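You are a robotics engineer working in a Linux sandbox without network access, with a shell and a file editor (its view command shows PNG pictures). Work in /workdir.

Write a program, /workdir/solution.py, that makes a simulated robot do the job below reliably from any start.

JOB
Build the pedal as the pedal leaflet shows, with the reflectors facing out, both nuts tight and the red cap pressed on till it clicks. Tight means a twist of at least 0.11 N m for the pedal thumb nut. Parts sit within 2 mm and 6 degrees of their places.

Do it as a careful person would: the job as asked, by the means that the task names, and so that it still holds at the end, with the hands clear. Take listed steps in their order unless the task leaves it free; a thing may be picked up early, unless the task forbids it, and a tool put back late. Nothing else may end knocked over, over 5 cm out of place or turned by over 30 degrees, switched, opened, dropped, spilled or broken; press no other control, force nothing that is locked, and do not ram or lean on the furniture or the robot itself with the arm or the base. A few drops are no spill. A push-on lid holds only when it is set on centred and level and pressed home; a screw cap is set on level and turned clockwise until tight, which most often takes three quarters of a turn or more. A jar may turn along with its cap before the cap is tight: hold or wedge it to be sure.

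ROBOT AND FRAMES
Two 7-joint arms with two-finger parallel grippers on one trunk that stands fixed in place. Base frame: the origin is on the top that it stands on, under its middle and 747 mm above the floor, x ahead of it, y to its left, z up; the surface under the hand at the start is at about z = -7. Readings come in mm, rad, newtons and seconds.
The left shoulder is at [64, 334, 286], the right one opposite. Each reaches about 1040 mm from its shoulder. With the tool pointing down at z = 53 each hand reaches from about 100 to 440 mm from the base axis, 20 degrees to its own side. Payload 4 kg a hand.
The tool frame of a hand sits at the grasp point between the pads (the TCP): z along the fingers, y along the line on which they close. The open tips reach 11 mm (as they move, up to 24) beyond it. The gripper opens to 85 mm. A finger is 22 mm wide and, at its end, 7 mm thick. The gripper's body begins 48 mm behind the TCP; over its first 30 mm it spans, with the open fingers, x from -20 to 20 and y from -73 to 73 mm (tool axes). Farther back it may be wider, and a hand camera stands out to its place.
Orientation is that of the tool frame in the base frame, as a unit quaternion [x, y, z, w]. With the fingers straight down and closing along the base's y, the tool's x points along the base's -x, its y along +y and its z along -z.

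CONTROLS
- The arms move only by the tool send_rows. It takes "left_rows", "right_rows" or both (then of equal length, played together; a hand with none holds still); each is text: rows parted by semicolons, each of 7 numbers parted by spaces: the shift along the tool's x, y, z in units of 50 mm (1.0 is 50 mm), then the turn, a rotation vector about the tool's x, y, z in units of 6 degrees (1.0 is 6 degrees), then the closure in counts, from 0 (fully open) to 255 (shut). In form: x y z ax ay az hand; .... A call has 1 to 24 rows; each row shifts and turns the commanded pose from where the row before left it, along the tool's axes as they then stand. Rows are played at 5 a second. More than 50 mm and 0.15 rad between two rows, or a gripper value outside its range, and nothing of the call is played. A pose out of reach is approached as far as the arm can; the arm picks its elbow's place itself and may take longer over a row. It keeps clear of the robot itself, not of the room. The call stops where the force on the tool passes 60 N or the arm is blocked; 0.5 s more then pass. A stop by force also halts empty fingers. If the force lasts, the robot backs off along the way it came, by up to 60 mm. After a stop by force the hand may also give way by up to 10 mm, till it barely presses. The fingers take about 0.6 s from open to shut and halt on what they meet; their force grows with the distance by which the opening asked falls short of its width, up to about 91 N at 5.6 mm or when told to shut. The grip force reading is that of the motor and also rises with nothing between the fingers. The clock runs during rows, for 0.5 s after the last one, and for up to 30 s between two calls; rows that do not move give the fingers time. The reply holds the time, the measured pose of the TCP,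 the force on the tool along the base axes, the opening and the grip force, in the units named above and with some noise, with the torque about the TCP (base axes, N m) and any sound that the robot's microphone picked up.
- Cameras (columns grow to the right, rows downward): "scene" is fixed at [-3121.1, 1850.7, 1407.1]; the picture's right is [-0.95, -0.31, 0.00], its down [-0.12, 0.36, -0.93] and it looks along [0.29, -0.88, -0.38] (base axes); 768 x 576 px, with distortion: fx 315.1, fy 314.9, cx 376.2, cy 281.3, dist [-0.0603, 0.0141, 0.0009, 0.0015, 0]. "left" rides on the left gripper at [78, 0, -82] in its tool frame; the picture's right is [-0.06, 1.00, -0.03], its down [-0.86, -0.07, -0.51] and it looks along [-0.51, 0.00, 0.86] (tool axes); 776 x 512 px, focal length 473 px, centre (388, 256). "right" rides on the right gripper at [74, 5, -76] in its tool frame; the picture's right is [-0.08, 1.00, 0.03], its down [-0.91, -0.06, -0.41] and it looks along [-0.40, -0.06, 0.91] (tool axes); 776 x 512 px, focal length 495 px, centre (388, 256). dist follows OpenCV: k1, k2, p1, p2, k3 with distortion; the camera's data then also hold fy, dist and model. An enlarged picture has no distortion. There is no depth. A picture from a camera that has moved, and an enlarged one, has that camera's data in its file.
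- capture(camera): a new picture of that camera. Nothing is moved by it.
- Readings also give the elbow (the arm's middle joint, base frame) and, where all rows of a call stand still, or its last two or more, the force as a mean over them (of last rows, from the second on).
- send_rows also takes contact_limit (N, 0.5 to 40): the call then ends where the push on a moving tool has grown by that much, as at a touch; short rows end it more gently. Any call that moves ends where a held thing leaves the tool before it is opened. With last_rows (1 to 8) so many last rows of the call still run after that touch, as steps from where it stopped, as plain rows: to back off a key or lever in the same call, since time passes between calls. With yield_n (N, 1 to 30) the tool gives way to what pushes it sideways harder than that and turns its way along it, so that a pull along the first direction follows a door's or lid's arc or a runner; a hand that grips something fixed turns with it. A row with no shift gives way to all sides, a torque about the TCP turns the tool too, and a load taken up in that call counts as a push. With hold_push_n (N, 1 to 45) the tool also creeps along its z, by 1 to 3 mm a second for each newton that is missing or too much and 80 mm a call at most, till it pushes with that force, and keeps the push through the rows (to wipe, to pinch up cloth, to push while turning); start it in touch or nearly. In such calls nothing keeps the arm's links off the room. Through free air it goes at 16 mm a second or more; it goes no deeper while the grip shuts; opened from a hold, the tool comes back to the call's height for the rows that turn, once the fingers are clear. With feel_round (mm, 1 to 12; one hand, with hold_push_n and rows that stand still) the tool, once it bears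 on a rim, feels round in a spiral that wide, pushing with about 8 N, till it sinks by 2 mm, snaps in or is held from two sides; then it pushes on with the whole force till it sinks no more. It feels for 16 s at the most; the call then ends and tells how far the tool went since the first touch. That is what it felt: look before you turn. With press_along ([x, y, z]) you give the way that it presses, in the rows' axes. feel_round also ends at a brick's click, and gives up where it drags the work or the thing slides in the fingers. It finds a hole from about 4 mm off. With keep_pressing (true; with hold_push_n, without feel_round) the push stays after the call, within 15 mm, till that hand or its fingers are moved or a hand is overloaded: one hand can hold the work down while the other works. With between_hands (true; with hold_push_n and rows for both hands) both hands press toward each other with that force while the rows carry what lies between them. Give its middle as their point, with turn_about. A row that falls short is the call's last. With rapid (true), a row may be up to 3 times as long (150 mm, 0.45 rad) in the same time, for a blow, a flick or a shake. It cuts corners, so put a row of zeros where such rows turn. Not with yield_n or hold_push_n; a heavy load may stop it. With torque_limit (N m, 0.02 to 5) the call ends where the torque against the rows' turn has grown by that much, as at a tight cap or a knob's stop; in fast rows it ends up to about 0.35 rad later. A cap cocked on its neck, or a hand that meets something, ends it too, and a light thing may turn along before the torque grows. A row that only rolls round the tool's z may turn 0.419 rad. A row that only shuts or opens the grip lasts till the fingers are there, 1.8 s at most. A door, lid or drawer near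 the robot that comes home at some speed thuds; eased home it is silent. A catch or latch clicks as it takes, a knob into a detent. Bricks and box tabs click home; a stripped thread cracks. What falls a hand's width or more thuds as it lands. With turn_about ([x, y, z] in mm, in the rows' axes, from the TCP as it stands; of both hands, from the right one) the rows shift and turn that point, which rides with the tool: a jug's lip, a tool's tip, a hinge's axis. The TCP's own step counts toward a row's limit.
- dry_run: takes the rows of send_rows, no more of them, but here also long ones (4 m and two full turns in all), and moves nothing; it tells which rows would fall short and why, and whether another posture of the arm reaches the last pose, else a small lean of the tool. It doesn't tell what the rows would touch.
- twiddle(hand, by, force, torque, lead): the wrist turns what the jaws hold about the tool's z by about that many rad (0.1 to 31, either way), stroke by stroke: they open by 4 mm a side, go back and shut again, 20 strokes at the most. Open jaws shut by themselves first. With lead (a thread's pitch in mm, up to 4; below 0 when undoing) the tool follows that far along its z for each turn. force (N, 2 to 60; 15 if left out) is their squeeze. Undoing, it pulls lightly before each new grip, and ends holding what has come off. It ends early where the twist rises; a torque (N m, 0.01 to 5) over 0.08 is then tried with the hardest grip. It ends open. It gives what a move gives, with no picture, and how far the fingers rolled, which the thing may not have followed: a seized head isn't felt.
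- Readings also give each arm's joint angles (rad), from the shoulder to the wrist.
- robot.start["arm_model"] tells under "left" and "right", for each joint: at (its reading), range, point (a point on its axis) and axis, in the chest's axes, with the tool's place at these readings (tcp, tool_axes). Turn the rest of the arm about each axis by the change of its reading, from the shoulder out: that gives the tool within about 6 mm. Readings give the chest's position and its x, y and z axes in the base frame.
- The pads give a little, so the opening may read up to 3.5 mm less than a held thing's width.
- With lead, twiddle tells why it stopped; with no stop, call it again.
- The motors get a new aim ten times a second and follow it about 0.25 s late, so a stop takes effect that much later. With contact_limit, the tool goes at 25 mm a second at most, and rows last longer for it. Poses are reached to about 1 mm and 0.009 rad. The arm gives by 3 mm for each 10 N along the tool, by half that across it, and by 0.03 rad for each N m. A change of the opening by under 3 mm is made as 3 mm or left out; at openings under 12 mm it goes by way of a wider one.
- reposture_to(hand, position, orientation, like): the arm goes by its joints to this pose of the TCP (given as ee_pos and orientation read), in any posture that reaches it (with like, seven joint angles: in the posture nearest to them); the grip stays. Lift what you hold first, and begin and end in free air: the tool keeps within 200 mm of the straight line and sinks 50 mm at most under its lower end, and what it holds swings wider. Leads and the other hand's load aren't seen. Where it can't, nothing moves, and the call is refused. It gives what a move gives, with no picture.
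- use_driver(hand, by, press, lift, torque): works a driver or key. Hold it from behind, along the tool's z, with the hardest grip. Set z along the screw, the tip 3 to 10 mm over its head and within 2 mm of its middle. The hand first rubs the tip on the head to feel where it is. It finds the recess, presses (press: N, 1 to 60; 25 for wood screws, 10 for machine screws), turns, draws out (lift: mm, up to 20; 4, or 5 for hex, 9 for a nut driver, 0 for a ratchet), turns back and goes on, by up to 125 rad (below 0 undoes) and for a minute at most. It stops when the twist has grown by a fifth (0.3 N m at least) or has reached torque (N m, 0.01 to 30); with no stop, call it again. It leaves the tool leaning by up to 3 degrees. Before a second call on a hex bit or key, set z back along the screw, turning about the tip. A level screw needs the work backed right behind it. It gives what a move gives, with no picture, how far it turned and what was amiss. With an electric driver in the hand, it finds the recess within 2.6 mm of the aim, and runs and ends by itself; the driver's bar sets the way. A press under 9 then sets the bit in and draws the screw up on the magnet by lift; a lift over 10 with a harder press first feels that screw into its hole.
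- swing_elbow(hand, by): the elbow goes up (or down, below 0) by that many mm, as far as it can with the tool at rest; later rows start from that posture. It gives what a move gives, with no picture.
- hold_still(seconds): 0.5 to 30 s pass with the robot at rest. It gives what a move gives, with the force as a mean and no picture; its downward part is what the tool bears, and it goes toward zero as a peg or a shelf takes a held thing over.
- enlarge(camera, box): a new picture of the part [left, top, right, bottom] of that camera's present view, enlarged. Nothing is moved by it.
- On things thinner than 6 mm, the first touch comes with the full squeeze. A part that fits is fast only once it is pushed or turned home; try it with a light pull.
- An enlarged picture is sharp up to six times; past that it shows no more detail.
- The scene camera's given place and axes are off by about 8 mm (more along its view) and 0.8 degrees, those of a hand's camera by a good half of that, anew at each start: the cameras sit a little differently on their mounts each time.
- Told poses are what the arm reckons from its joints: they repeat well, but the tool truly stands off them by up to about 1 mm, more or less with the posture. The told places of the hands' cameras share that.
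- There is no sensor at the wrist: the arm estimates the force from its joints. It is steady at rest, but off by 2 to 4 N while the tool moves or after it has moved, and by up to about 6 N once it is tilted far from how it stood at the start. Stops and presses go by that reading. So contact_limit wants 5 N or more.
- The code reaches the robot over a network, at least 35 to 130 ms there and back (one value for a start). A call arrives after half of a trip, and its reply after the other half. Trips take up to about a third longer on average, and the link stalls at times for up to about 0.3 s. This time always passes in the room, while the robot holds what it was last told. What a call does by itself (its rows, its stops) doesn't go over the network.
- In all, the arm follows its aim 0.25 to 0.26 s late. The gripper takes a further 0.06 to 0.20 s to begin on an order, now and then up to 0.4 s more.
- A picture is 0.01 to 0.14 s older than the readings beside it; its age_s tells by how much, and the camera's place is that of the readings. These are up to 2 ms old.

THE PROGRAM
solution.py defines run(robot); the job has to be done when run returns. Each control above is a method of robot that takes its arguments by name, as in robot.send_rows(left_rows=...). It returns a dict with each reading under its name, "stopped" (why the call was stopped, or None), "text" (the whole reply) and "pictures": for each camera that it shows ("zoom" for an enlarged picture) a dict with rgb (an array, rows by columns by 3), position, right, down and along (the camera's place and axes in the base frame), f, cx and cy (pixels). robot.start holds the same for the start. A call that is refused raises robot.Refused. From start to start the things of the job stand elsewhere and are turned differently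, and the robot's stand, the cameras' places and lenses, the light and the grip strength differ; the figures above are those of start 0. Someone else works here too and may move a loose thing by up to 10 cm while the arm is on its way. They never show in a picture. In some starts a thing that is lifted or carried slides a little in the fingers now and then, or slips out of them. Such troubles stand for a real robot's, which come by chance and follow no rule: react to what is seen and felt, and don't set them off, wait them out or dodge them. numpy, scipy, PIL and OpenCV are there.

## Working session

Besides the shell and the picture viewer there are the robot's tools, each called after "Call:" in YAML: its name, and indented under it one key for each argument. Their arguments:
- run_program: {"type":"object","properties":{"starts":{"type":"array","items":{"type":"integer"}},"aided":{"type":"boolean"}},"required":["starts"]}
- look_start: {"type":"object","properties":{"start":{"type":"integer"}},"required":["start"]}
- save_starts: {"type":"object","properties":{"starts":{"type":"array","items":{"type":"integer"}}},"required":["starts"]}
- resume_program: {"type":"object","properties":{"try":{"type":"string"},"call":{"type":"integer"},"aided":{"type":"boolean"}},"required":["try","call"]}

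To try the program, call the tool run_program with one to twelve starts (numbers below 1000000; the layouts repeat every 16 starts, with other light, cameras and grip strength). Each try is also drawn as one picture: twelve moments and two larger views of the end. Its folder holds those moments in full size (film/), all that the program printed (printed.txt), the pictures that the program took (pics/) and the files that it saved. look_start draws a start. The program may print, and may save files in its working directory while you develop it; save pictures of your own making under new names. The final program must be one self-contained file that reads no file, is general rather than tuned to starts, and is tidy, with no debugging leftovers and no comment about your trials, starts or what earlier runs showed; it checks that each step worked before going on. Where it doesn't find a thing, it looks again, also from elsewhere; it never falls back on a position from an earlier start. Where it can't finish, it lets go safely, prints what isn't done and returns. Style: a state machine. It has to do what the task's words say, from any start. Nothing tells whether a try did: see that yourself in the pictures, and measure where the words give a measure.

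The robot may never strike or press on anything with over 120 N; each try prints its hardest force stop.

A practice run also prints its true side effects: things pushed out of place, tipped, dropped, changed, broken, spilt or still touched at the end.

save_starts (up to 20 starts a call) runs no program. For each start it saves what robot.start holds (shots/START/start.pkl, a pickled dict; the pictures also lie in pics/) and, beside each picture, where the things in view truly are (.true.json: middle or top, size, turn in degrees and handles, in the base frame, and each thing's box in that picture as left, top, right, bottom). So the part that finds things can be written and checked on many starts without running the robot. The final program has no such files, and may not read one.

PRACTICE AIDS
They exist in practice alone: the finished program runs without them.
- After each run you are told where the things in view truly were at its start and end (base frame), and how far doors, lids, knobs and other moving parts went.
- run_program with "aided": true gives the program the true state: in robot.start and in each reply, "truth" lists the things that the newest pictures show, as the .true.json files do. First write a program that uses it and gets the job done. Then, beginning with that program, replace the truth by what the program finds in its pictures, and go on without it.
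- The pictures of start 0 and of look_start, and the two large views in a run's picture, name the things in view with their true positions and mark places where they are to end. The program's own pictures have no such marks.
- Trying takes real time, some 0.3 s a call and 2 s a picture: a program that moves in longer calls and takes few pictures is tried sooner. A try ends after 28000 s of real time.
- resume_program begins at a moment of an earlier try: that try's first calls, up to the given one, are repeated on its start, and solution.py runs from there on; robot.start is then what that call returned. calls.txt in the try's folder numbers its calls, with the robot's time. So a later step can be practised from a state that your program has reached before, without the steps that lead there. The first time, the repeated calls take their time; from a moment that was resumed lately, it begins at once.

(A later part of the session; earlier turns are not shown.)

```bash
cd /workdir && cat src/c_fit.py src/d_hand.py
```

```text
# --------------------------------------------------------------------------- pictures and edge fitting


class View:
    """One picture of a hand camera. The hand's correction turns the told camera into the true one."""

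    def __init__(self, picture, hand, gap):
        self.hand, self.gap = hand, gap
        self.rgb = np.ascontiguousarray(picture["rgb"])
        self.focal = float(picture["f"])
        self.centre = np.array([picture["cx"], picture["cy"]], float) - 0.5
        self.size = np.array(self.rgb.shape[1::-1])
        self.told = camera_pose(picture)
        self.tone = np.log(cv2.GaussianBlur(self.rgb.astype(np.float32), (0, 0), 0.7) + 40)

    @property
    def camera(self):
        return self.told @ self.hand.correction

    @property
    def tool(self):
        return self.told @ inv(self.hand.told_mount)

    def pixels(self, in_camera):
        return self.centre + self.focal * in_camera[..., :2] / np.maximum(in_camera[..., 2:], 1.0)

    def project(self, points):
        return self.pixels(carry(inv(self.camera), points))

    def holds(self, pixels, border=3):
        return np.all((pixels > border) & (pixels < self.size - 1 - border), -1)

    def fingers(self):
        return jaws_shape(round(self.gap * 2) / 2), self.tool

    def shows(self, points):
        """Which points of the base frame lie in the picture and clear of the fingers."""
        jaws, tool = self.fingers()
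        hidden = jaws.hides(carry(inv(tool), points), self.hand.mount[:3, 3], 1.0)
        return self.holds(self.project(points)) & ~hidden


def camera_pose(picture):
    axes = np.array([picture["right"], picture["down"], picture["along"]], float).T
    return frame(picture["position"], Rotation.from_matrix(axes).as_matrix())


def sample(image, pixels):
    return cv2.remap(image, pixels.astype(np.float32), None, cv2.INTER_LINEAR,
                     borderMode=cv2.BORDER_REPLICATE)


class Sight:
    """A shape in one view; place(x) gives its pose in the camera for the unknowns x."""

    def __init__(self, view, shape, place, screens=()):
        self.view, self.shape, self.place = view, shape, place
        self.screens = [(other, inv(pose) @ view.camera) for other, pose in screens]

    def visible(self, x):
        pose = self.place(x)
        eye = inv(pose)[:3, 3]
        weights = self.shape.weights(eye)
        chosen = np.flatnonzero(weights)
        points = carry(pose, self.shape.points[chosen])
        tangents = unit(self.shape.tangents[chosen] @ pose[:3, :3].T)
        across = np.linalg.norm(np.cross(tangents, unit(points)), axis=1)
        keep = (points[:, 2] > 20) & self.view.holds(self.view.pixels(points), 6) & (across > 0.15)
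        keep &= ~self.shape.hides(self.shape.points[chosen], eye, -0.05)
        for other, from_camera in self.screens:
            keep &= ~other.hides(carry(from_camera, points), from_camera[:3, 3], -0.1)
        return chosen[keep], (weights[chosen] * across)[keep]

    def scan(self, x, sigma, offsets):
        """Edge strength across each visible edge point, at offsets given in mm at the thing.

        Returns the strengths, how each point moves across its edge with x (mm per sigma),
        the points' weights and the size of a pixel there."""
        chosen, weights = self.visible(x)
        if len(chosen) < 3:
            return None
        view, own = self.view, self.shape.points[chosen]
        pose = self.place(x)
        points = carry(pose, own)
        pixels, grain = view.pixels(points), points[:, 2] / view.focal
        along = unit(view.pixels(carry(pose, own + 0.1 * self.shape.tangents[chosen])) - pixels)
        normal = along[:, ::-1] * [1, -1]
        moved = [view.pixels(carry(self.place(x + 0.01 * step), own)) - pixels for step in np.diag(sigma)]
        slopes = 100 * np.sum(np.array(moved) * normal, 2).T * grain[:, None]
        line = pixels[:, None] + (offsets / grain[:, None])[..., None] * normal[:, None]
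        half = np.maximum(1.0, 0.7 * (offsets[1] - offsets[0]) / grain)[:, None, None] * normal[:, None]
        rise = sum(sample(view.tone, line + half + k * along[:, None])
                   - sample(view.tone, line - half + k * along[:, None]) for k in (-1.5, 0, 1.5)) / 3
        drift = sample(view.tone, line + along[:, None]) - sample(view.tone, line - along[:, None])
        return np.maximum(contrast(rise) - contrast(drift), 0), slopes, weights, grain


def contrast(change):
    """The size of a change of tone; a change of hue counts double, as shadows have little of it."""
    grey = change.mean(-1, keepdims=True)
    return np.sqrt(grey[..., 0] ** 2 + 4 * np.mean((change - grey) ** 2, -1))


def scan_all(sights, x, sigma, offsets):
    scans = [s for s in (sight.scan(x, sigma, offsets) for sight in sights) if s is not None]
    return [np.concatenate(part) for part in zip(*scans)] if scans else None


def search_step(sights, x, sigma, reach):
    """The change of x, within about reach mm, that lays the most edge points on edges."""
    offsets = np.linspace(-1.4 * reach, 1.4 * reach, 57)
    scan = scan_all(sights, x, sigma, offsets)
    if scan is None:
        return np.zeros(len(x))
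    strength, slopes, weights, _ = (part[::1 + len(scan[0]) // 500] for part in scan)
    merit = (strength / (strength + 0.1) * weights[:, None]).astype(np.float32)
    merit[:, [0, -1]] = merit.mean(1, keepdims=True)
    random = np.random.default_rng(0)
    stiffness = np.eye(len(x)) + slopes.T @ slopes / len(slopes) * len(x) * (1.6 / reach) ** 2
    spread = np.linalg.cholesky(inv(stiffness))
    best, rows = np.zeros((1, len(x))), np.arange(len(merit))
    for width, blur in ((1.0, 2.0), (0.4, 1.2), (0.15, 0.7)):
        tries = best[random.integers(len(best), size=900)] + width * random.normal(size=(900, len(x))) @ spread.T
        tries = np.r_[best, tries]
        columns = np.rint((tries @ slopes.T - offsets[0]) / (offsets[1] - offsets[0]))
        soft = cv2.GaussianBlur(merit, (13, 1), blur)
        scores = soft[rows, np.clip(columns, 0, len(offsets) - 1).astype(int)].mean(1)
        best = tries[np.argsort(0.001 * np.sum(tries ** 2, 1) - scores)[:12]]
    return best[0] * sigma


def nearest_edges(strength, offsets, expected, tolerance):
    """For each edge point, the offset and strength of the likeliest edge near the expected offset."""
    before, here, after = strength[:, :-2], strength[:, 1:-1], strength[:, 2:]
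    peak = (here >= before) & (here > after)
    shift = np.clip(0.5 * (before - after) / np.minimum(before - 2 * here + after, -1e-9), -0.5, 0.5)
    place = offsets[1:-1] + shift * (offsets[1] - offsets[0])
    merit = peak * here / (here + 0.3) * np.exp(-0.5 * ((place - expected[:, None]) / tolerance[:, None]) ** 2)
    pick = np.arange(len(merit)), merit.argmax(1)
    return place[pick], here[pick] * peak[pick]


def fit(sights, guess, sigma, reach, start=None):
    """Fit the unknowns to the edges in the pictures. Returns them and the share of edges found."""
    guess, sigma = np.array(guess, float), np.array(sigma, float)
    x = np.array(guess if start is None else start, float)
    while reach > 0.9:
        x += search_step(sights, x, sigma, reach)
        reach /= 3
    quality, doubt = 0.0, 0.15 if len({sight.view for sight in sights}) == 1 else 0.35
    for slack in (2.0, 1.0):
        grain = max(np.linalg.norm(carry(s.place(x), s.shape.points.mean(0))) / s.view.focal for s in sights)
        offsets = np.linspace(-1, 1, 49) * max(1.2, 5 * grain)
        scan = scan_all(sights, x, sigma, offsets)
        if scan is None:
            return x, 0.0
        strength, slopes, weights, grains = scan
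        tolerance = slack * np.hypot(doubt, 0.8 * grains)
        step = np.zeros(len(x))
        for _ in range(5):
            place, found = nearest_edges(strength, offsets, slopes @ step, tolerance)
            agree = found ** 2 / (found ** 2 + 0.05 ** 2) / (1 + ((place - slopes @ step) / tolerance) ** 4)
            trust = 0.3 * weights * agree / tolerance ** 2
            step = np.linalg.solve((slopes.T * trust) @ slopes + np.eye(len(x)),
                                   slopes.T @ (trust * place) - (x - guess) / sigma)
        x += step * sigma
        quality = np.sum(weights * agree) / (np.sum(weights) + 5)
    return x, quality


def nudged(pose, x, pivot=(0, 0, 0)):
    """The pose shifted by x[:3] and turned about its own pivot by x[3:6], along the outer axes."""
    middle = carry(pose, pivot)
    return frame(middle + x[:3], spin(x[3:6])) @ frame(-middle) @ pose


def fit_pose(views, shape, pose, sigma, reach, screens=(), pivot=(0, 0, 0), scale=1.0, axes=np.eye(4)):
    """Refine a thing's pose; sigma counts along the given axes. Returns the pose and the fit's quality.

    Its size is left a little free, lest a small error in that be read as a large one in distance."""
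    local = inv(axes) @ pose

    def place(x, back):
        return back @ nudged(local, x, pivot) @ frame(-x[6] * np.array(pivot)) @ grow(scale * (1 + x[6]))

    sights = [Sight(view, shape, functools.partial(place, back=inv(view.camera) @ axes), [view.fingers(), *screens])
              for view in views]
    x, quality = fit(sights, np.zeros(7), np.maximum([*sigma, 0.012], 1e-3), reach)
    return axes @ nudged(local, x, pivot), quality


CAMERA_SIGMA = np.array([3.0, 3.0, 6.0, 0.3, 0.3, 0.3])


def correction_of(x):
    return frame(x[:3], spin(x[3:6]))


def finger_sights(views):
    """Both finger pads in each view. The unknowns correct the camera, then each view's opening."""
    def place(x, index, side):
        gap = views[index].gap + x[6 + index]
        mount = views[index].hand.told_mount @ correction_of(x)
        return inv(mount) @ frame([0, side * (gap / 2 + 3.95), tip_reach(gap)])

    sights = [Sight(view, STRIP, functools.partial(place, index=index, side=side))
              for index, view in enumerate(views) for side in (-1, 1)]
    return sights, np.r_[CAMERA_SIGMA, [0.25] * len(views)]


def fit_camera_to_fingers(views):
    """Where a hand's camera truly sits, from pictures of its own fingers at several openings."""
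    sights, sigma = finger_sights(views)
    starts = [np.r_[0, down, along, np.zeros(len(sigma) - 3)] for down in (0, -4, 4) for along in (0, -6, 6, -13, 13)]
    x, _ = max((fit(sights, 0 * sigma, sigma, 8, start) for start in starts), key=lambda result: result[1])
    return correction_of(x)


def fit_camera_to_bench(finger_views, views, board, jig, scale):
    """Fit a hand's camera, the board, the jig that stands on it and the kit's scale together."""
    sights, sigma = finger_sights(finger_views)
    sigma = np.r_[sigma, [2, 2, 0.3], [2, 2, 1], 3, 0.01]

    def poses(x):
        for pose, (dx, dy, yaw), rise in ((board, x[-8:-5], 0), (jig, x[-5:-2], JIG_RISE)):
            yield nudged(pose, np.array([dx, dy, x[-2] + x[-1] * rise - pose[2, 3], 0, 0, yaw]))

    def place(x, view, index):
        return inv(view.told @ correction_of(x)) @ list(poses(x))[index] @ grow(x[-1])

    for view in views:
        sights += [Sight(view, BOARD, functools.partial(place, view=view, index=0),
                         [view.fingers(), (JIG.shape, jig @ grow(scale))]),
                   Sight(view, JIG.shape, functools.partial(place, view=view, index=1), [view.fingers()])]
    guess = np.r_[np.zeros(len(sigma) - 2), board[2, 3], scale]
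    known = views[0].hand.correction
    x = np.r_[known[:3, 3], unspin(known[:3, :3]), guess[6:]]
    for reach in (2.5, 0, 0, 0):
        x, _ = fit(sights, guess, sigma, reach, x)
    return correction_of(x), *poses(x), x[-1]
# --------------------------------------------------------------------------- the arms

WRIST_BACK, UPPER_ARM, FOREARM = 309.5, 420.8, 314.4
GIVE = 0.4  # mm for each N
SAFE_HEIGHT = 330.0


def tool_rotation(heading, pitch=0.0):
    """Fingers down with the camera toward the heading; pitch swings the fingers toward the camera."""
    return spin(heading * Z) @ np.diag([1.0, -1.0, -1.0]) @ spin(pitch * Y)


def heading_of(pose):
    return bearing_of(np.cross(Z, pose[:3, 1]))


def counts_of(gap):
    return int(np.clip(round(255 * (1 - gap / 85.0)), 0, 255))


class Trouble(Exception):
    """A step did not go as planned."""


class Hand:
    """One arm with its gripper and camera. aim is the commanded pose, pose the measured one."""

    def __init__(self, robot, name):
        self.robot, self.name = robot, name
        self.side = 1 if name == "left" else -1
        start = robot.start
        foot, shoulder = np.array(start["arm_model"][name]["point"][:2]) + start["chest position"]
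        self.shoulder = np.array([foot[0], foot[1], shoulder[2]])
        self.clicked = False
        self.read(start)
        self.aim, self.readings = self.pose, 1
        self.counts = counts_of(self.gap)
        self.told_mount = inv(self.pose) @ camera_pose(start["pictures"][name])
        self.focal = float(start["pictures"][name]["f"])
        self.picture_size = np.array(np.shape(start["pictures"][name]["rgb"])[1::-1], float)
        self.correction, self.white = np.eye(4), np.full(3, 130.0)
        self.parking = self.resting(self.side * 75)
        self.barred = []

    # ---- readings

    def read(self, reply):
        self.reply = reply
        rotation = Rotation.from_quat(reply[self.name + "_orientation"]).as_matrix()
        self.pose = frame(reply[self.name + "_ee_pos"], rotation)
        self.force = np.array(reply[self.name + "_wrist_force"], float)
        self.gap = float(reply[self.name + "_finger_gap"])
        self.squeeze = float(reply[self.name + "_gripper_force"])
        self.joints = np.array(reply[self.name + "_joint angles"], float)
        self.clicked |= any(sound in str(reply.get("heard")) for sound in ("snap", "click"))
        return reply

    @property
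    def mount(self):
        return self.told_mount @ self.correction

    def capture(self):
        return View(self.robot.capture(camera=self.name)["pictures"][self.name], self, self.gap)

    def pixels(self, pose, points):
        """Where points of the base frame would lie in the picture from a tool pose."""
        seen = carry(inv(pose @ self.mount), points)
        return self.picture_size / 2 + self.focal * seen[..., :2] / np.maximum(seen[..., 2:], 1)

    def zoom(self, points):
        """An enlarged picture that holds these points of the base frame."""
        size = self.picture_size
        pixels = np.clip(self.pixels(self.pose, points), 0, size)
        span = size * np.clip(np.max((np.ptp(pixels, axis=0) + 24) / size), 1 / 5, 1)
        corner = np.clip((pixels.min(0) + pixels.max(0) - span) / 2, 0, size - span)
        box = [int(v) for v in (*corner, *(corner + span))]
        return View(self.robot.enlarge(camera=self.name, box=box)["pictures"]["zoom"], self, self.gap)

    # ---- kinematics

    def wrist(self, pose):
        """Where the wrist is from the shoulder."""
        return pose[:3, 3] - WRIST_BACK * pose[:3, 2] - self.shoulder

    def resting(self, bearing):
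        """A high pose where the upper arm stands upright, so that the shoulder unwinds without swinging the hand."""
        return frame(self.shoulder * [1, 1, 0] + spin(bearing * Z) @ [315, 0, SAFE_HEIGHT], tool_rotation(bearing))

    def posture(self, pose):
        """The joint angles for a tool pose, with the elbow up."""
        reach = self.wrist(pose)
        length, outward = np.linalg.norm(reach), unit(reach * [1, 1, 0])
        hinge = np.array([-outward[1], outward[0], 0])
        bend = np.arccos(np.clip((length ** 2 - UPPER_ARM ** 2 - FOREARM ** 2) / (2 * UPPER_ARM * FOREARM), -1, 1))
        lean = np.arccos(reach[2] / length) - np.arctan2(FOREARM * np.sin(bend), UPPER_ARM + FOREARM * np.cos(bend))
        forearm = np.sin(lean + bend) * outward + np.cos(lean + bend) * Z
        inward = np.cos(lean + bend) * outward - np.sin(lean + bend) * Z
        fingers = pose[:3, 2]
        return np.array([-self.side * np.arctan2(outward[1], outward[0]), lean, 0.0, bend,
                         self.side * np.arctan2(fingers @ hinge, fingers @ inward),
                         np.arccos(np.clip(fingers @ forearm, -1, 1)),
                         -self.side * np.arctan2(forearm @ pose[:3, 1], forearm @ pose[:3, 0])])

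    def strain(self, pose):
        """A cost that grows toward the ends of the arm's range, and is infinite beyond them."""
        length, angles = np.linalg.norm(self.wrist(pose)), np.degrees(self.posture(pose))
        swivel, _, _, _, twist, bend, roll = np.abs(angles)
        if not 252 < length < 718 or swivel > 150 or twist > 120 or not 8 < bend < 112 or roll > 162:
            return np.inf
        refusals = sum(np.linalg.norm((pose - old)[:2, 3]) < 40 and np.linalg.norm((pose - old)[:3, :3]) < 0.6
                       for old in self.barred)
        to_other_arm = np.linalg.norm((carry(pose, -100 * Z) - self.shoulder * [1, -1, 1])[:2])
        return (8 * ramp(length, 280, 252) + 10 * ramp(length, 640, 718) + 150 * ramp(angles[0], 88, 118)
                + 8 * ramp(twist, 60, 120) + 8 * ramp(bend, 30, 8) + 8 * ramp(bend, 95, 112)
                + 10 * ramp(roll, 110, 162) + roll / 60 + 20 * ramp(to_other_arm, 130, 100) + 200 * refusals)

    def wound_heading(self, pose, roll=0.0):
        """The tool's heading, counted so that the wrist's last joint is nearest to that angle."""
        middle = bearing_of(self.wrist(pose)) - self.side * np.degrees(roll)
        return middle + wrap(heading_of(pose) - middle)

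    def route(self, goals, step):
        """Poses from the aim through the goals, one for each row. The wrist never winds through its stop."""
        poses, start, heading = [], self.aim, self.wound_heading(self.aim, self.joints[6])
        for goal in goals:
            sweep = wrap(heading_of(goal) - heading)
            if abs(sweep) > 10:
                sweep = self.wound_heading(goal) - heading
            lean = tool_rotation(heading).T @ start[:3, :3]
            swing = unspin(lean.T @ tool_rotation(heading + sweep).T @ goal[:3, :3])
            shift = goal[:3, 3] - start[:3, 3]
            count = np.ceil(max(np.linalg.norm(shift) / step, (np.linalg.norm(swing) + abs(sweep)) / 8, 1e-6))
            poses += [frame(start[:3, 3] + t * shift, tool_rotation(heading + t * sweep) @ lean @ spin(t * swing))
                      for t in np.arange(1, count + 1) / count]
            start, heading = goal, heading + sweep
        return poses

    # ---- motion

    def rows(self, poses):
        rows, last = [], self.aim
        for pose in poses:
            change = inv(last) @ pose
            numbers = [*(change[:3, 3] / 50), *(unspin(change[:3, :3]) / 6)]
            rows.append(" ".join(f"{v:.6f}" for v in numbers) + f" {self.counts}")
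            last = pose
        return {self.name + "_rows": "; ".join(rows)}

    def play(self, poses, **options):
        """Play one row for each pose. Returns why the robot stopped, or None."""
        for first in range(0, len(poses), 24):
            batch = poses[first:first + 24]
            reply = self.read(self.robot.send_rows(**self.rows(batch), **options))
            self.aim = batch[-1]
            if reply["stopped"] or "hold_push_n" in options:
                self.forget_aim()
            if reply["stopped"]:
                return reply["stopped"]
        return None

    def forget_aim(self):
        self.aim, self.readings = self.pose, 0

    def miss(self, goal):
        """How far the tool stands from a pose, in mm, with 1 mm for each degree."""
        change = inv(goal) @ self.pose
        return np.linalg.norm(change[:3, 3]) + np.linalg.norm(unspin(change[:3, :3]))

    def go(self, *goals, step=40.0, slack=3.0):
        """Move through free air. Each arrival also sharpens the estimate of the commanded pose."""
        stopped = self.play(self.route(goals, step) + [goals[-1]])
        if stopped and "left the tool" in stopped and len(goals) == 1:
            stopped = self.play(self.route(goals, step) + [goals[-1]])
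        if stopped:
            raise Trouble(f"the {self.name} arm was stopped on its way: {stopped}")
        for corrections_left in (2, 1, 0):
            miss, change = self.miss(goals[-1]), inv(self.aim) @ self.pose
            self.readings = min(self.readings + 1, 4) if miss < 3 else 1
            self.aim = self.aim @ frame(change[:3, 3] / self.readings, spin(unspin(change[:3, :3]) / self.readings))
            if not (corrections_left and 3 <= miss <= 25):
                break
            self.play(self.route(goals[-1:], 10.0) + [goals[-1]])
        if miss > slack:
            raise Trouble(f"the {self.name} arm fell short of its aim")

    def can_follow(self, goals):
        poses = self.route(goals, 200.0)
        keep = np.unique(np.linspace(0, len(poses) - 1, 24).round().astype(int))
        return "every row is in reach" in self.robot.dry_run(**self.rows([poses[i] for i in keep]))["text"]

    def approach(self, goal, step, limit):
        """Move till the goal or a touch. Returns whether something was touched."""
        before = self.force
        stopped = self.play(self.route([goal], step), contact_limit=limit)
        return bool(stopped) or np.linalg.norm(self.force - before) > limit

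    def push_down(self, force, seconds, **options):
        """Press straight down where the tool stands, then ease off by as much as the arm has given."""
        down = [float(v) for v in -self.aim[2, :3]]
        if not self.play([self.aim] * round(5 * seconds), hold_push_n=force, press_along=down, **options):
            self.aim = raised(self.pose, -GIVE * np.clip(self.force[2], 0, force))
            self.play([self.pose] * 2)
            self.forget_aim()

    def open_to(self, gap):
        if self.counts != counts_of(gap):
            self.counts = counts_of(gap)
            self.play([self.aim])

    def grips(self, width):
        return self.squeeze > 8 and width - 3.3 < self.gap < width + 2.5

    def twiddle(self, **options):
        reply = self.read(self.robot.twiddle(hand=self.name, **options))
        self.counts = counts_of(self.gap)
        self.forget_aim()
        return reply

    def is_twisted(self):
        return abs(self.joints[0]) > 2.75 or abs(self.joints[2]) > 2.95 or abs(self.joints[4]) > 2.2

    def straighten(self):
        """Take up the plain elbow-up posture where the tool stands, if the arm finds a way to it."""
        pose = self.aim
        for _ in range(3):
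            with contextlib.suppress(self.robot.Refused):
                self.read(self.robot.reposture_to(
                    hand=self.name, position=pose[:3, 3].tolist(), like=self.posture(pose).tolist(),
                    orientation=Rotation.from_matrix(pose[:3, :3]).as_quat().tolist()))
                break
            with contextlib.suppress(self.robot.Refused):
                self.read(self.robot.swing_elbow(hand=self.name, by=100))
        self.forget_aim()
```

```bash
cd /workdir && cat src/e_find.py src/f_bench.py
```

```text
# --------------------------------------------------------------------------- finding things

WORK_AREA = np.array([[-40.0, -680.0], [560.0, 680.0]])
EDGE_COS, EDGE_SIN, COUNT = range(NAVY + 1, NAVY + 4)


def colours_of(rgb, white):
    """How much each pixel has of each colour class; white is the board's colour in that camera."""
    red, green, blue = np.moveaxis(np.log(rgb / np.float32(white) + 0.06), -1, 0)
    warmth = red - blue
    is_red = ramp(red - green - 0.2 * (green - blue), 0.5, 0.75)
    is_amber = ramp(warmth, 0.6, 0.95) * (1 - is_red)
    is_black = ramp(np.maximum(red, blue), -0.45, -0.75) * ramp(np.abs(warmth), 0.35, 0.15)
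    is_blue = ramp(warmth, -0.1, -0.35)
    is_navy = is_blue * ramp(red + blue - 2 * green, 0.05, 0.3)
    return np.stack([is_amber, is_red, is_black, is_blue, is_navy], -1)


def edges_of(rgb):
    """Edges, at half the size, as vectors of up to unit length along twice the angle of their normals."""
    tone = np.log(rgb + np.float32(40)) @ np.float32(2 * np.eye(3) - 1 / 3)
    dx, dy = (cv2.Sobel(tone, -1, *order, scale=0.25) for order in ((1, 0), (0, 1)))
    xx, yy, xy = (halved(np.einsum("ijk,ijk->ij", a, b) / 3) for a, b in ((dx, dx), (dy, dy), (dx, dy)))
    return np.stack([xx - yy, 2 * xy], -1) / (xx + yy + 0.11 ** 2)[..., None]


def halved(image):
    return cv2.resize(image, None, fx=0.5, fy=0.5, interpolation=cv2.INTER_AREA)


def level_grid(low, high, cell, z):
    xs, ys = np.meshgrid(*(np.arange(a, b, cell) for a, b in zip(low, high)))
    return np.stack([xs, ys, np.full_like(xs, z)], -1)


class Stack:
    """Views laid over each other on level planes, seen from above. Only what lies in a plane is sharp there."""

    def __init__(self, views, area, cell, floor):
        self.cell, self.floor = cell, floor
        self.places = level_grid(*area, cell, floor)
        self.sheets = [sheet for sheet in (self.flatten(view, area) for view in views) if sheet]
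        self.layers = {}

    def flatten(self, view, area):
        """A view's colours, edges and coverage on the floor plane, with its corner and its eye."""
        coarse = level_grid(area[0] - 90, area[1] + 90, 4 * self.cell, self.floor)
        shown = view.shows(coarse.reshape(-1, 3)).reshape(coarse.shape[:2]).astype(np.uint8)
        left, top, width, height = cv2.boundingRect(shown)
        if min(width, height) < 3:
            return None
        corner = coarse[top, left, :2] - 1.5 * self.cell
        fine = level_grid(corner - self.cell / 4, corner + (4 * np.array([width, height]) - 0.5) * self.cell,
                          self.cell / 2, self.floor)
        eye = view.camera[:3, 3]
        blur = 0.25 * self.cell * view.focal / (eye[2] - self.floor)
        rgb = sample(cv2.GaussianBlur(view.rgb, (0, 0), blur), view.project(fine))
        cover = np.kron(cv2.erode(shown, None)[top:top + height, left:left + width], np.ones((4, 4), np.float32))
        features = np.dstack([colours_of(halved(rgb), view.hand.white), edges_of(rgb), np.ones_like(cover)])
        return features * cover[..., None], corner, eye

    def layer(self, z):
        """The mean colours and edges of the views on the plane nearest to that height, and their count."""
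        index = round((z - self.floor) / 3)
        if index not in self.layers:
            total = np.zeros((*self.places.shape[:2], COUNT + 1), np.float32)
            for features, corner, eye in self.sheets:
                spread = (eye[2] - self.floor) / (eye[2] - self.floor - 3 * index)
                shift = (eye[:2] + spread * (self.places[0, 0, :2] - eye[:2]) - corner) / self.cell
                total += cv2.warpAffine(features, np.c_[spread * np.eye(2), shift], total.shape[1::-1],
                                        flags=cv2.INTER_LINEAR | cv2.WARP_INVERSE_MAP)
            total[..., :COUNT] /= total[..., COUNT:] + 0.3
            self.layers[index] = np.ascontiguousarray(np.moveaxis(total, 2, 0))
        return self.layers[index]

    def gather(self, cells, point, channel):
        """One channel at the cells, each shifted by the point's x and y, on the point's plane."""
        shift = round(point[1] / self.cell) * self.places.shape[1] + round(point[0] / self.cell)
        return self.layer(point[2])[channel].take(cells + shift, mode="clip")

    def score(self, cells, pattern, pose):
        """How much each cell looks like the pattern, which the pose turns and lifts."""
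        sides = np.zeros((4, len(cells)), np.float32)
        angles = 2 * (pattern.normals + np.radians(bearing_of(pose[:3, 0])))
        for point, angle, weight, side in zip(carry(pose, pattern.edges), angles, pattern.weights, pattern.sides):
            sides[side] += float(weight * np.cos(angle)) * self.gather(cells, point, EDGE_COS)
            sides[side] += float(weight * np.sin(angle)) * self.gather(cells, point, EDGE_SIN)
        total = (sides.mean(0) + sides.min(0)) / 2
        for point, weight in zip(carry(pose, pattern.spots), pattern.spot_weights):
            total += float(weight) * self.gather(cells, point, pattern.colour)
        return total


class Pattern:
    """What a thing that lies in a certain way looks like from above: edges, and colour within but not around."""

    def __init__(self, kind, way, period, scale):
        shape = kind.shape
        lying = way @ frame(-kind.middle)
        lying = raised(lying, -carry(lying, shape.points)[:, 2].min())
        self.pose = frame(scale * lying[:3, 3], lying[:3, :3])
        self.colour = NAVY if kind is BEARING else kind.colour
        points, tangents = scale * carry(lying, shape.points), shape.tangents @ lying[:3, :3].T
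        eye = carry(inv(lying), 5000 * Z)
        weights = shape.weights(eye) * ~shape.hides(shape.points, eye, -0.05) * (np.abs(tangents[:, 2]) < 0.7)
        chosen = np.flatnonzero(weights)
        chosen = chosen[::1 + len(chosen) // 72]
        self.edges = points[chosen]
        self.normals = np.arctan2(tangents[chosen, 0], -tangents[chosen, 1])
        self.sides = np.where(np.cos(2 * self.normals) > 0, self.edges[:, 0] > 0, 2 + (self.edges[:, 1] > 0))
        self.weights = weights[chosen] / np.bincount(self.sides, weights[chosen])[self.sides]
        self.core = scale * carry(lying, kind.core[:0] if self.colour is None else kind.core)
        self.spots, self.spot_weights = self.core, np.full(len(self.core), 0.5 / max(len(self.core), 1))
        if self.colour in (AMBER, RED, BLACK, NAVY):
            rays = np.c_[circle(1, sides=12), np.zeros(12)]
            extremes = points[np.argmax(points @ (rays + 1e-3 * Z).T, 0)]
            self.spots = np.r_[self.core, extremes + 4 * rays]
            self.spot_weights = np.r_[self.spot_weights, np.full(12, -0.5 / 12)]
        self.radius = np.linalg.norm(points[:, :2], axis=1).max()
        self.period = period

    def yaws(self, cell):
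        count = int(np.ceil(np.radians(self.period) * max(self.radius, 12) / (2 * cell)))
        return np.linspace(0, self.period, max(count, 1), endpoint=False)

    def worth_trying(self, stack, level):
        """The cells near which there is enough of the colour, or enough of edges."""
        if self.colour in (AMBER, RED, BLACK):
            colour = stack.layer(level + self.core[:, 2].mean())[self.colour]
            return cv2.dilate(colour, np.ones((5, 5))).ravel() > 0.3
        edges = np.hypot(*stack.layer(level + np.median(self.edges[:, 2]))[EDGE_COS:COUNT])
        window = int(2 * (min(self.radius, 20) + 3) / stack.cell)
        return cv2.blur(edges, (window, window)).ravel() > 0.035


def proposals(stack, kind, scale, supports, count):
    """The likeliest poses of things of a kind, best first. A support is a height and the cells that it covers."""
    found = []
    for way, period in kind.ways:
        pattern = Pattern(kind, way, period, scale)
        for level, covered in supports:
            cells = np.flatnonzero(covered & pattern.worth_trying(stack, level))
            poses = [frame(level * Z, spin(yaw * Z)) for yaw in pattern.yaws(stack.cell)]
            if len(cells) == 0:
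                continue
            scores = np.array([stack.score(cells, pattern, pose) for pose in poses])
            best, places = scores.max(0), stack.places.reshape(-1, 3)[cells] * [1, 1, 0]
            for _ in range(count):
                i = best.argmax()
                if best[i] > 0.1:
                    found.append((best[i], frame(places[i]) @ poses[scores[:, i].argmax()] @ pattern.pose))
                best[np.linalg.norm(places - places[i], axis=1) < 14] = 0
    return sorted(found, key=lambda entry: -entry[0])[:count]


def find_board(views):
    """The pose of the middle of the grey board's top, its y pointing away from the robot, and the kit's scale."""
    stack = Stack(views, WORK_AREA, 5.0, 5.0)
    layer = stack.layer(5.0)
    grey = (1 - 2.3 * layer[BLUE]) * np.minimum(layer[COUNT], 1)
    around = level_grid([-400.0, -400.0], [401, 401], 5.0, 0.0)
    tries = []
    for yaw in np.arange(-135.0, -45.0, 1.5):
        beyond = np.max(np.abs(around @ spin(yaw * Z))[..., :2] - 0.96 * BOARD_OUTLINE[2], -1)
        scores = cv2.filter2D(grey, -1, -np.sign(beyond) * (np.abs(beyond) < 30), borderType=cv2.BORDER_CONSTANT)
        tries.append((scores.max(), frame(stack.places.reshape(-1, 3)[scores.argmax()], spin(yaw * Z))))
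    pose = max(tries, key=lambda entry: entry[0])[1]
    sights = [Sight(view, BOARD, lambda x, back=inv(view.camera): back @ nudged(pose, x) @ grow(x[6]),
                    [view.fingers()]) for view in views]
    sigma = [5, 8, 8, 1e-3, 1e-3, 1, 0.03]
    x, quality = max((fit(sights, [0, 0, z, 0, 0, 0, scale], sigma, 14) for z in (-6, 6) for scale in (0.94, 0.99)),
                     key=lambda result: result[1])
    return nudged(pose, x), x[6], quality


# --------------------------------------------------------------------------- what is known of the bench


class Part:
    """A part where it was last seen, and how sure that sighting is."""

    def __init__(self, kind, pose, merit=0.0):
        self.kind, self.pose, self.merit = kind, pose, merit

    @property
    def upright(self):
        return self.pose[2, 2] > 0.97 or self.kind.reversible and self.pose[2, 2] < -0.97


def best_of(parts):
    return max(parts, key=lambda part: part.merit)


class Bench:
    """The board, the jig with what has been fitted to it, and the loose parts."""

    def __init__(self, board, scale, columns):
        self.board, self.scale, self.columns = board, scale, columns
        self.jig = None
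        self.fitted, self.loose = [], []
        self.off_table = None

    @property
    def board_z(self):
        return self.board[2, 3]

    @property
    def table_z(self):
        return self.board_z - self.scale * BOARD_THICKNESS

    def sized(self, pose):
        return pose @ grow(self.scale)

    def middle(self, part):
        return carry(self.sized(part.pose), part.kind.middle)

    def points(self, part):
        return carry(self.sized(part.pose), part.kind.shape.points)

    def fitted_on(self, jig):
        return [Part(part.kind, jig @ part.pose) for part in self.fitted]

    def pedal(self):
        """The jig and the parts on it, whose poses are kept relative to it."""
        return [Part(JIG, self.jig), *self.fitted_on(self.jig)]

    def screens(self, parts):
        return [(part.kind.shape, self.sized(part.pose)) for part in parts]

    def beyond(self, places, pose, outline):
        """About how far each place lies outside an outline's box; negative within."""
        local = carry(inv(self.sized(pose)), places)[..., :2]
        return np.maximum(local - outline.max(0), outline.min(0) - local).max(-1)

    def board_colour(self, views):
        points = carry(self.sized(self.board), level_grid([-340.0, -90.0], [341, 91], 20, 0).reshape(-1, 3))
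        return np.median(np.concatenate([sample(v.rgb, v.project(points)[None])[0, v.shows(points)] for v in views]), 0)

    def map_table(self, views):
        """Notes how far each place lies from the open blue top: there stand leaflets, or the table ends."""
        stack = Stack(views, WORK_AREA, 5.0, self.table_z)
        layer = stack.layer(self.table_z)
        on_board = self.beyond(stack.places, self.board, BOARD_OUTLINE) < 5
        top = cv2.morphologyEx(np.uint8(on_board | (layer[BLUE] > 0.3)), cv2.MORPH_OPEN, np.ones((3, 3)))
        labels = cv2.connectedComponents(top)[1]
        top = np.uint8(labels == np.median(labels[on_board]))
        top = cv2.morphologyEx(top, cv2.MORPH_CLOSE, cv2.getStructuringElement(cv2.MORPH_ELLIPSE, (13, 13)))
        self.off_table = 5 * cv2.distanceTransform(1 - top, cv2.DIST_L2, 3)

    def distance_off_table(self, places):
        return sample(self.off_table, (places[..., :2] - WORK_AREA[0]) / 5)

    def supports(self, stack, kind):
        """The heights on which a thing of this kind may rest, each with the stack's cells that it covers."""
        places, scale = stack.places, self.scale
        off_board = self.beyond(places, self.board, BOARD_OUTLINE)
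        if kind is JIG:
            return [(self.board_z, off_board.ravel() < 0)]
        on_table = (off_board > 0) & (self.distance_off_table(places) < 30)
        for column in self.columns:
            on_table &= np.linalg.norm(places[..., :2] - column, axis=-1) > 55
        off_foot = self.beyond(places, self.jig, FOOT_OUTLINE)
        off_pedal = self.beyond(places, self.jig, stadium(90, 24))
        kinds = [part.kind for part in self.fitted]
        levels = [(self.table_z, on_table & (off_foot > 0)),
                  (self.board_z, (off_board < 4) & (off_foot > 0)),
                  (self.board_z + scale * FOOT_HEIGHT, (off_foot < 2) & (off_pedal > 3)),
                  (self.jig[2, 3] + scale * (BODY_TOP * (BLOCK in kinds) + 3 * (PLATE in kinds)), off_pedal < 0)]
        levels += [(self.board_z + scale * height, self.beyond(places, self.board, outline) < kind.size[0] / 3)
                   for outline, height, user in FIXTURES if user is kind]
        return [(z, covered.ravel()) for z, covered in levels if covered.any()]

    def refine(self, views, part, shift, sink, tilt, reach, others=()):
        """Fit a part's pose to the views, given how far off it may be: level, in height and in lean."""
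        kind = part.kind
        is_round = abs(part.pose[2, 2]) > 0.97 and not kind.period
        yaw = 0 if is_round else np.degrees(min(shift, 4) / max(kind.size[:2].max() / 2, 6))
        pose, quality = fit_pose(views, kind.shape, part.pose, [shift, shift, sink, tilt, tilt, yaw], reach,
                                 self.screens(others), self.scale * kind.middle, self.scale)
        seen = Part(kind, pose)
        seen.merit = quality * self.colour_share(views, seen, others) * (1 - 0.4 * ramp(self.sunk(seen), 0.8, 4))
        return seen

    def sunk(self, part):
        """How deep a sighting would have the part lie within the board or the table."""
        points = self.points(part)
        on_board = self.beyond(points, self.board, BOARD_OUTLINE) < -5
        return np.max(np.where(on_board, self.board_z, self.table_z) - points[:, 2])

    def colour_share(self, views, part, others=()):
        """1 if the part's own colour, or glare, shows where it should, down to 0. Bare metal just mustn't look warm."""
        metal = part.kind.colour is None or part.kind is BEARING and not part.upright
        core, shares = carry(self.sized(part.pose), part.kind.core), [[0.5]]
        for view in views if len(core) else ():
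            shown = view.shows(core)
            for shape, pose in self.screens(others):
                shown &= ~shape.hides(carry(inv(pose), core), carry(inv(pose), view.camera[:3, 3]), 0)
            rgb = sample(view.rgb, view.project(core)[None])[0, shown]
            colours = colours_of(rgb, view.hand.white).T
            own = 1 - 1.3 * (colours[AMBER] + colours[RED]) if metal else colours[part.kind.colour]
            shares.append(np.maximum(own, rgb[:, 0] > 238))
        return ramp(np.concatenate(shares).mean(), 0.1, 0.5)

    def find(self, views, stack, kind, tries):
        """Things of a kind that the views may show, the likeliest first."""
        found = []
        for score, pose in proposals(stack, kind, self.scale, self.supports(stack, kind), tries):
            middle = self.middle(Part(kind, pose))
            near = sorted((view for view in views if view.shows(middle[None])[0]),
                          key=lambda view: np.linalg.norm(view.camera[:3, 3] - middle) / view.focal)[:4]
            if near:
                part = self.refine(near, Part(kind, pose), 1.5 * stack.cell, 0.5, 0, 2 * stack.cell,
                                   self.fitted_on(pose) if kind is JIG else self.pedal())
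                found.append(Part(kind, part.pose, part.merit * np.sqrt(min(score, 1))))
        fitted = [] if kind is JIG else [part for part in self.pedal() if part.kind is kind]
        found = [part for part in found if not any(self.overlap(part, other) for other in fitted)]
        return sorted(found, key=lambda part: -part.merit)

    def find_jig(self, views):
        """Look for the jig all over the bench; its x is kept toward where it pointed before."""
        found = self.find(views, Stack(views, WORK_AREA, 3.0, self.table_z), JIG, 4)
        if not found or found[0].merit < 0.3:
            raise Trouble("the jig is not to be seen")
        before = self.board if self.jig is None else self.jig
        self.jig = found[0].pose @ turn(180 * Z * (found[0].pose[:3, 0] @ before[:3, 0] < 0))

    def overlap(self, a, b):
        return any(one.kind.shape.distance(carry(inv(self.sized(one.pose)), [self.middle(other)]))[0] < 5
                   for one, other in ((a, b), (b, a)))

    def crowds(self, sighting, part):
        """Whether a new sighting of a part lies where another one is known to be."""
        return any(self.overlap(sighting, other) for other in self.loose if other is not part)

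    def take_stock(self, views, wanted, mistaken):
        """List the loose parts anew. Sightings like those that proved mistaken count less."""
        stack = Stack(views, WORK_AREA, 1.5, self.table_z)
        sightings = [part for kind in dict.fromkeys(wanted) for part in self.find(views, stack, kind, 8)]
        for part in sightings:
            part.merit *= 0.6 ** sum(other.kind is part.kind and self.overlap(part, other) for other in mistaken)
        self.loose, wanted = [], list(wanted)
        for part in sorted(sightings, key=lambda part: -part.merit):
            if part.merit > 0.12 and part.kind in wanted and not any(self.overlap(part, p) for p in self.loose):
                self.loose.append(part)
                wanted.remove(part.kind)

    def study(self, views, part):
        """The best reading of close views of a part's surroundings. It may lean on something there."""
        place, pedal = self.middle(part)[:2], self.pedal()
        stack = Stack(views, np.array([place - 75, place + 75]), 1.0, self.table_z)
        guesses = [guess for guess in self.find(views, stack, part.kind, 8) if not self.crowds(guess, part)]
        level = [self.refine(views, guess, 1, 0.7, 0, 1, pedal) for guess in guesses[:3] + [part]]
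        small = part.kind.size.max() < 40
        if small:
            rolled = best_of(self.refine(views, guess, 2, 0.7, 0, 3, pedal) for guess in self.rolled(best_of(level)))
            level.append(self.refine(views, rolled, 1, 0.7, 0, 1, pedal))
        best = best_of(level)
        if best.merit > 0.62:
            return best
        lean = 30 if small else 12
        starts = [Part(part.kind, nudged(one.pose, np.r_[0, 0, 2, tip], self.scale * part.kind.middle))
                  for one in level for tip in (0 * X, lean * X, -lean * X, lean * Y, -lean * Y)]
        leaning = best_of(self.refine(views, start, 3, 4, lean / 2, 5, pedal) for start in starts)
        leaning = self.refine(views, leaning, 1, 1, lean / 6, 2, pedal)
        return leaning if leaning.merit > best.merit + 0.06 else best

    def rolled(self, part):
        """The part in all the ways in which it could lie where it is."""
        spot = [*self.middle(part)[:2], self.points(part)[:, 2].min()]
        for way, period in part.kind.ways:
            lying = Pattern(part.kind, way, period, self.scale).pose
            yield from (Part(part.kind, frame(spot, spin(yaw * Z)) @ lying) for yaw in range(0, period or 1, 30))

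    def twins(self, part, pivot):
        """The part, and the part turned about a pivot in the way that looks much the same from afar."""
        kind, about = part.kind, frame(self.scale * pivot)
        if kind.period != 360 and kind.reversible:
            return [part]
        return [part, Part(kind, part.pose @ about @ turn(180 * (Z if kind.period else X)) @ inv(about))]

    def confirm(self, view, part):
        """A loose part's pose in a close view from above."""
        return best_of(self.refine([view], twin, 2, 0.3, 0, 3.5, self.pedal())
                       for twin in self.twins(part, part.kind.centre))

    def follow_jig(self, view, others=()):
        """Measure the jig anew in a close view. Returns whether it was still about where it had been."""
        level = raised(self.jig, self.board_z + self.scale * JIG_RISE - self.jig[2, 3])
        seen = self.refine([view], Part(JIG, level), 2, 0.3, 0, 4, [*self.fitted_on(self.jig), *others])
        if seen.merit > 0.35:
            self.jig = seen.pose
        return seen.merit > 0.35

    def block_at(self, x):
        return next(part for part in self.fitted if part.kind is BLOCK and part.pose[0, 3] * x > 0)

    def follow_block(self, view, x, others=()):
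        """Measure how the tread block on one side stands on its rod. Returns by how much it is turned."""
        block = self.block_at(x)
        rest = [part for part in self.pedal() if part.kind is not BLOCK]
        seen = self.refine([view], Part(BLOCK, self.jig @ block.pose), 0.8, 0.2, 0, 2, [*rest, *others])
        block.pose = inv(self.jig) @ seen.pose
        return wrap(bearing_of(block.pose[:3, 0]), 180)

    def seat(self, step):
        if step.kind is REFLECTOR:
            return self.jig @ self.block_at(step.x).pose @ frame(self.scale * SLOT_X * X)
        return self.jig @ frame(self.scale * (step.x * X + step.z * Z), spin(180 * Z * (step.x < 0)))

    def find_on_jig(self, view, step):
        """The best reading of a step's part on the jig: home, stuck on its way down, or the wrong way round."""
        seat, pedal = self.seat(step), self.pedal()
        readings = [self.refine([view], twin, 0.5, 1.0, 1.5, 1.5, pedal)
                    for height in np.arange(0, self.scale * (step.entry - step.z) + 2, 3)
                    for twin in self.twins(Part(step.kind, raised(seat, height)), step.kind.middle)]
        return readings[0] if readings[0].merit > best_of(readings).merit - 0.04 else best_of(readings)

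    def find_in_hand(self, view, kind, held):
        """Where a held part sits in the tool frame: about as it was taken, unless it has plainly slid."""
        pivot = carry(inv(held), (tip_reach(view.gap) - kind.bite) * Z)
        twist = 1.0 if kind.period else 0.1
        readings = []
        for sigma, reach, handicap in (([0.4, 0.7, 0.4, 0.7, 1.5, twist], 2, 0), ([0.7, 1, 5, 1.5, 8, twist], 9, 0.08)):
            pose, quality = fit_pose([view], kind.shape, view.tool @ held, sigma, reach, (), pivot, self.scale, view.tool)
            merit = quality * self.colour_share([view], Part(kind, pose)) - handicap
            readings.append(Part(kind, inv(view.tool) @ pose, merit))
        return best_of(readings)
```

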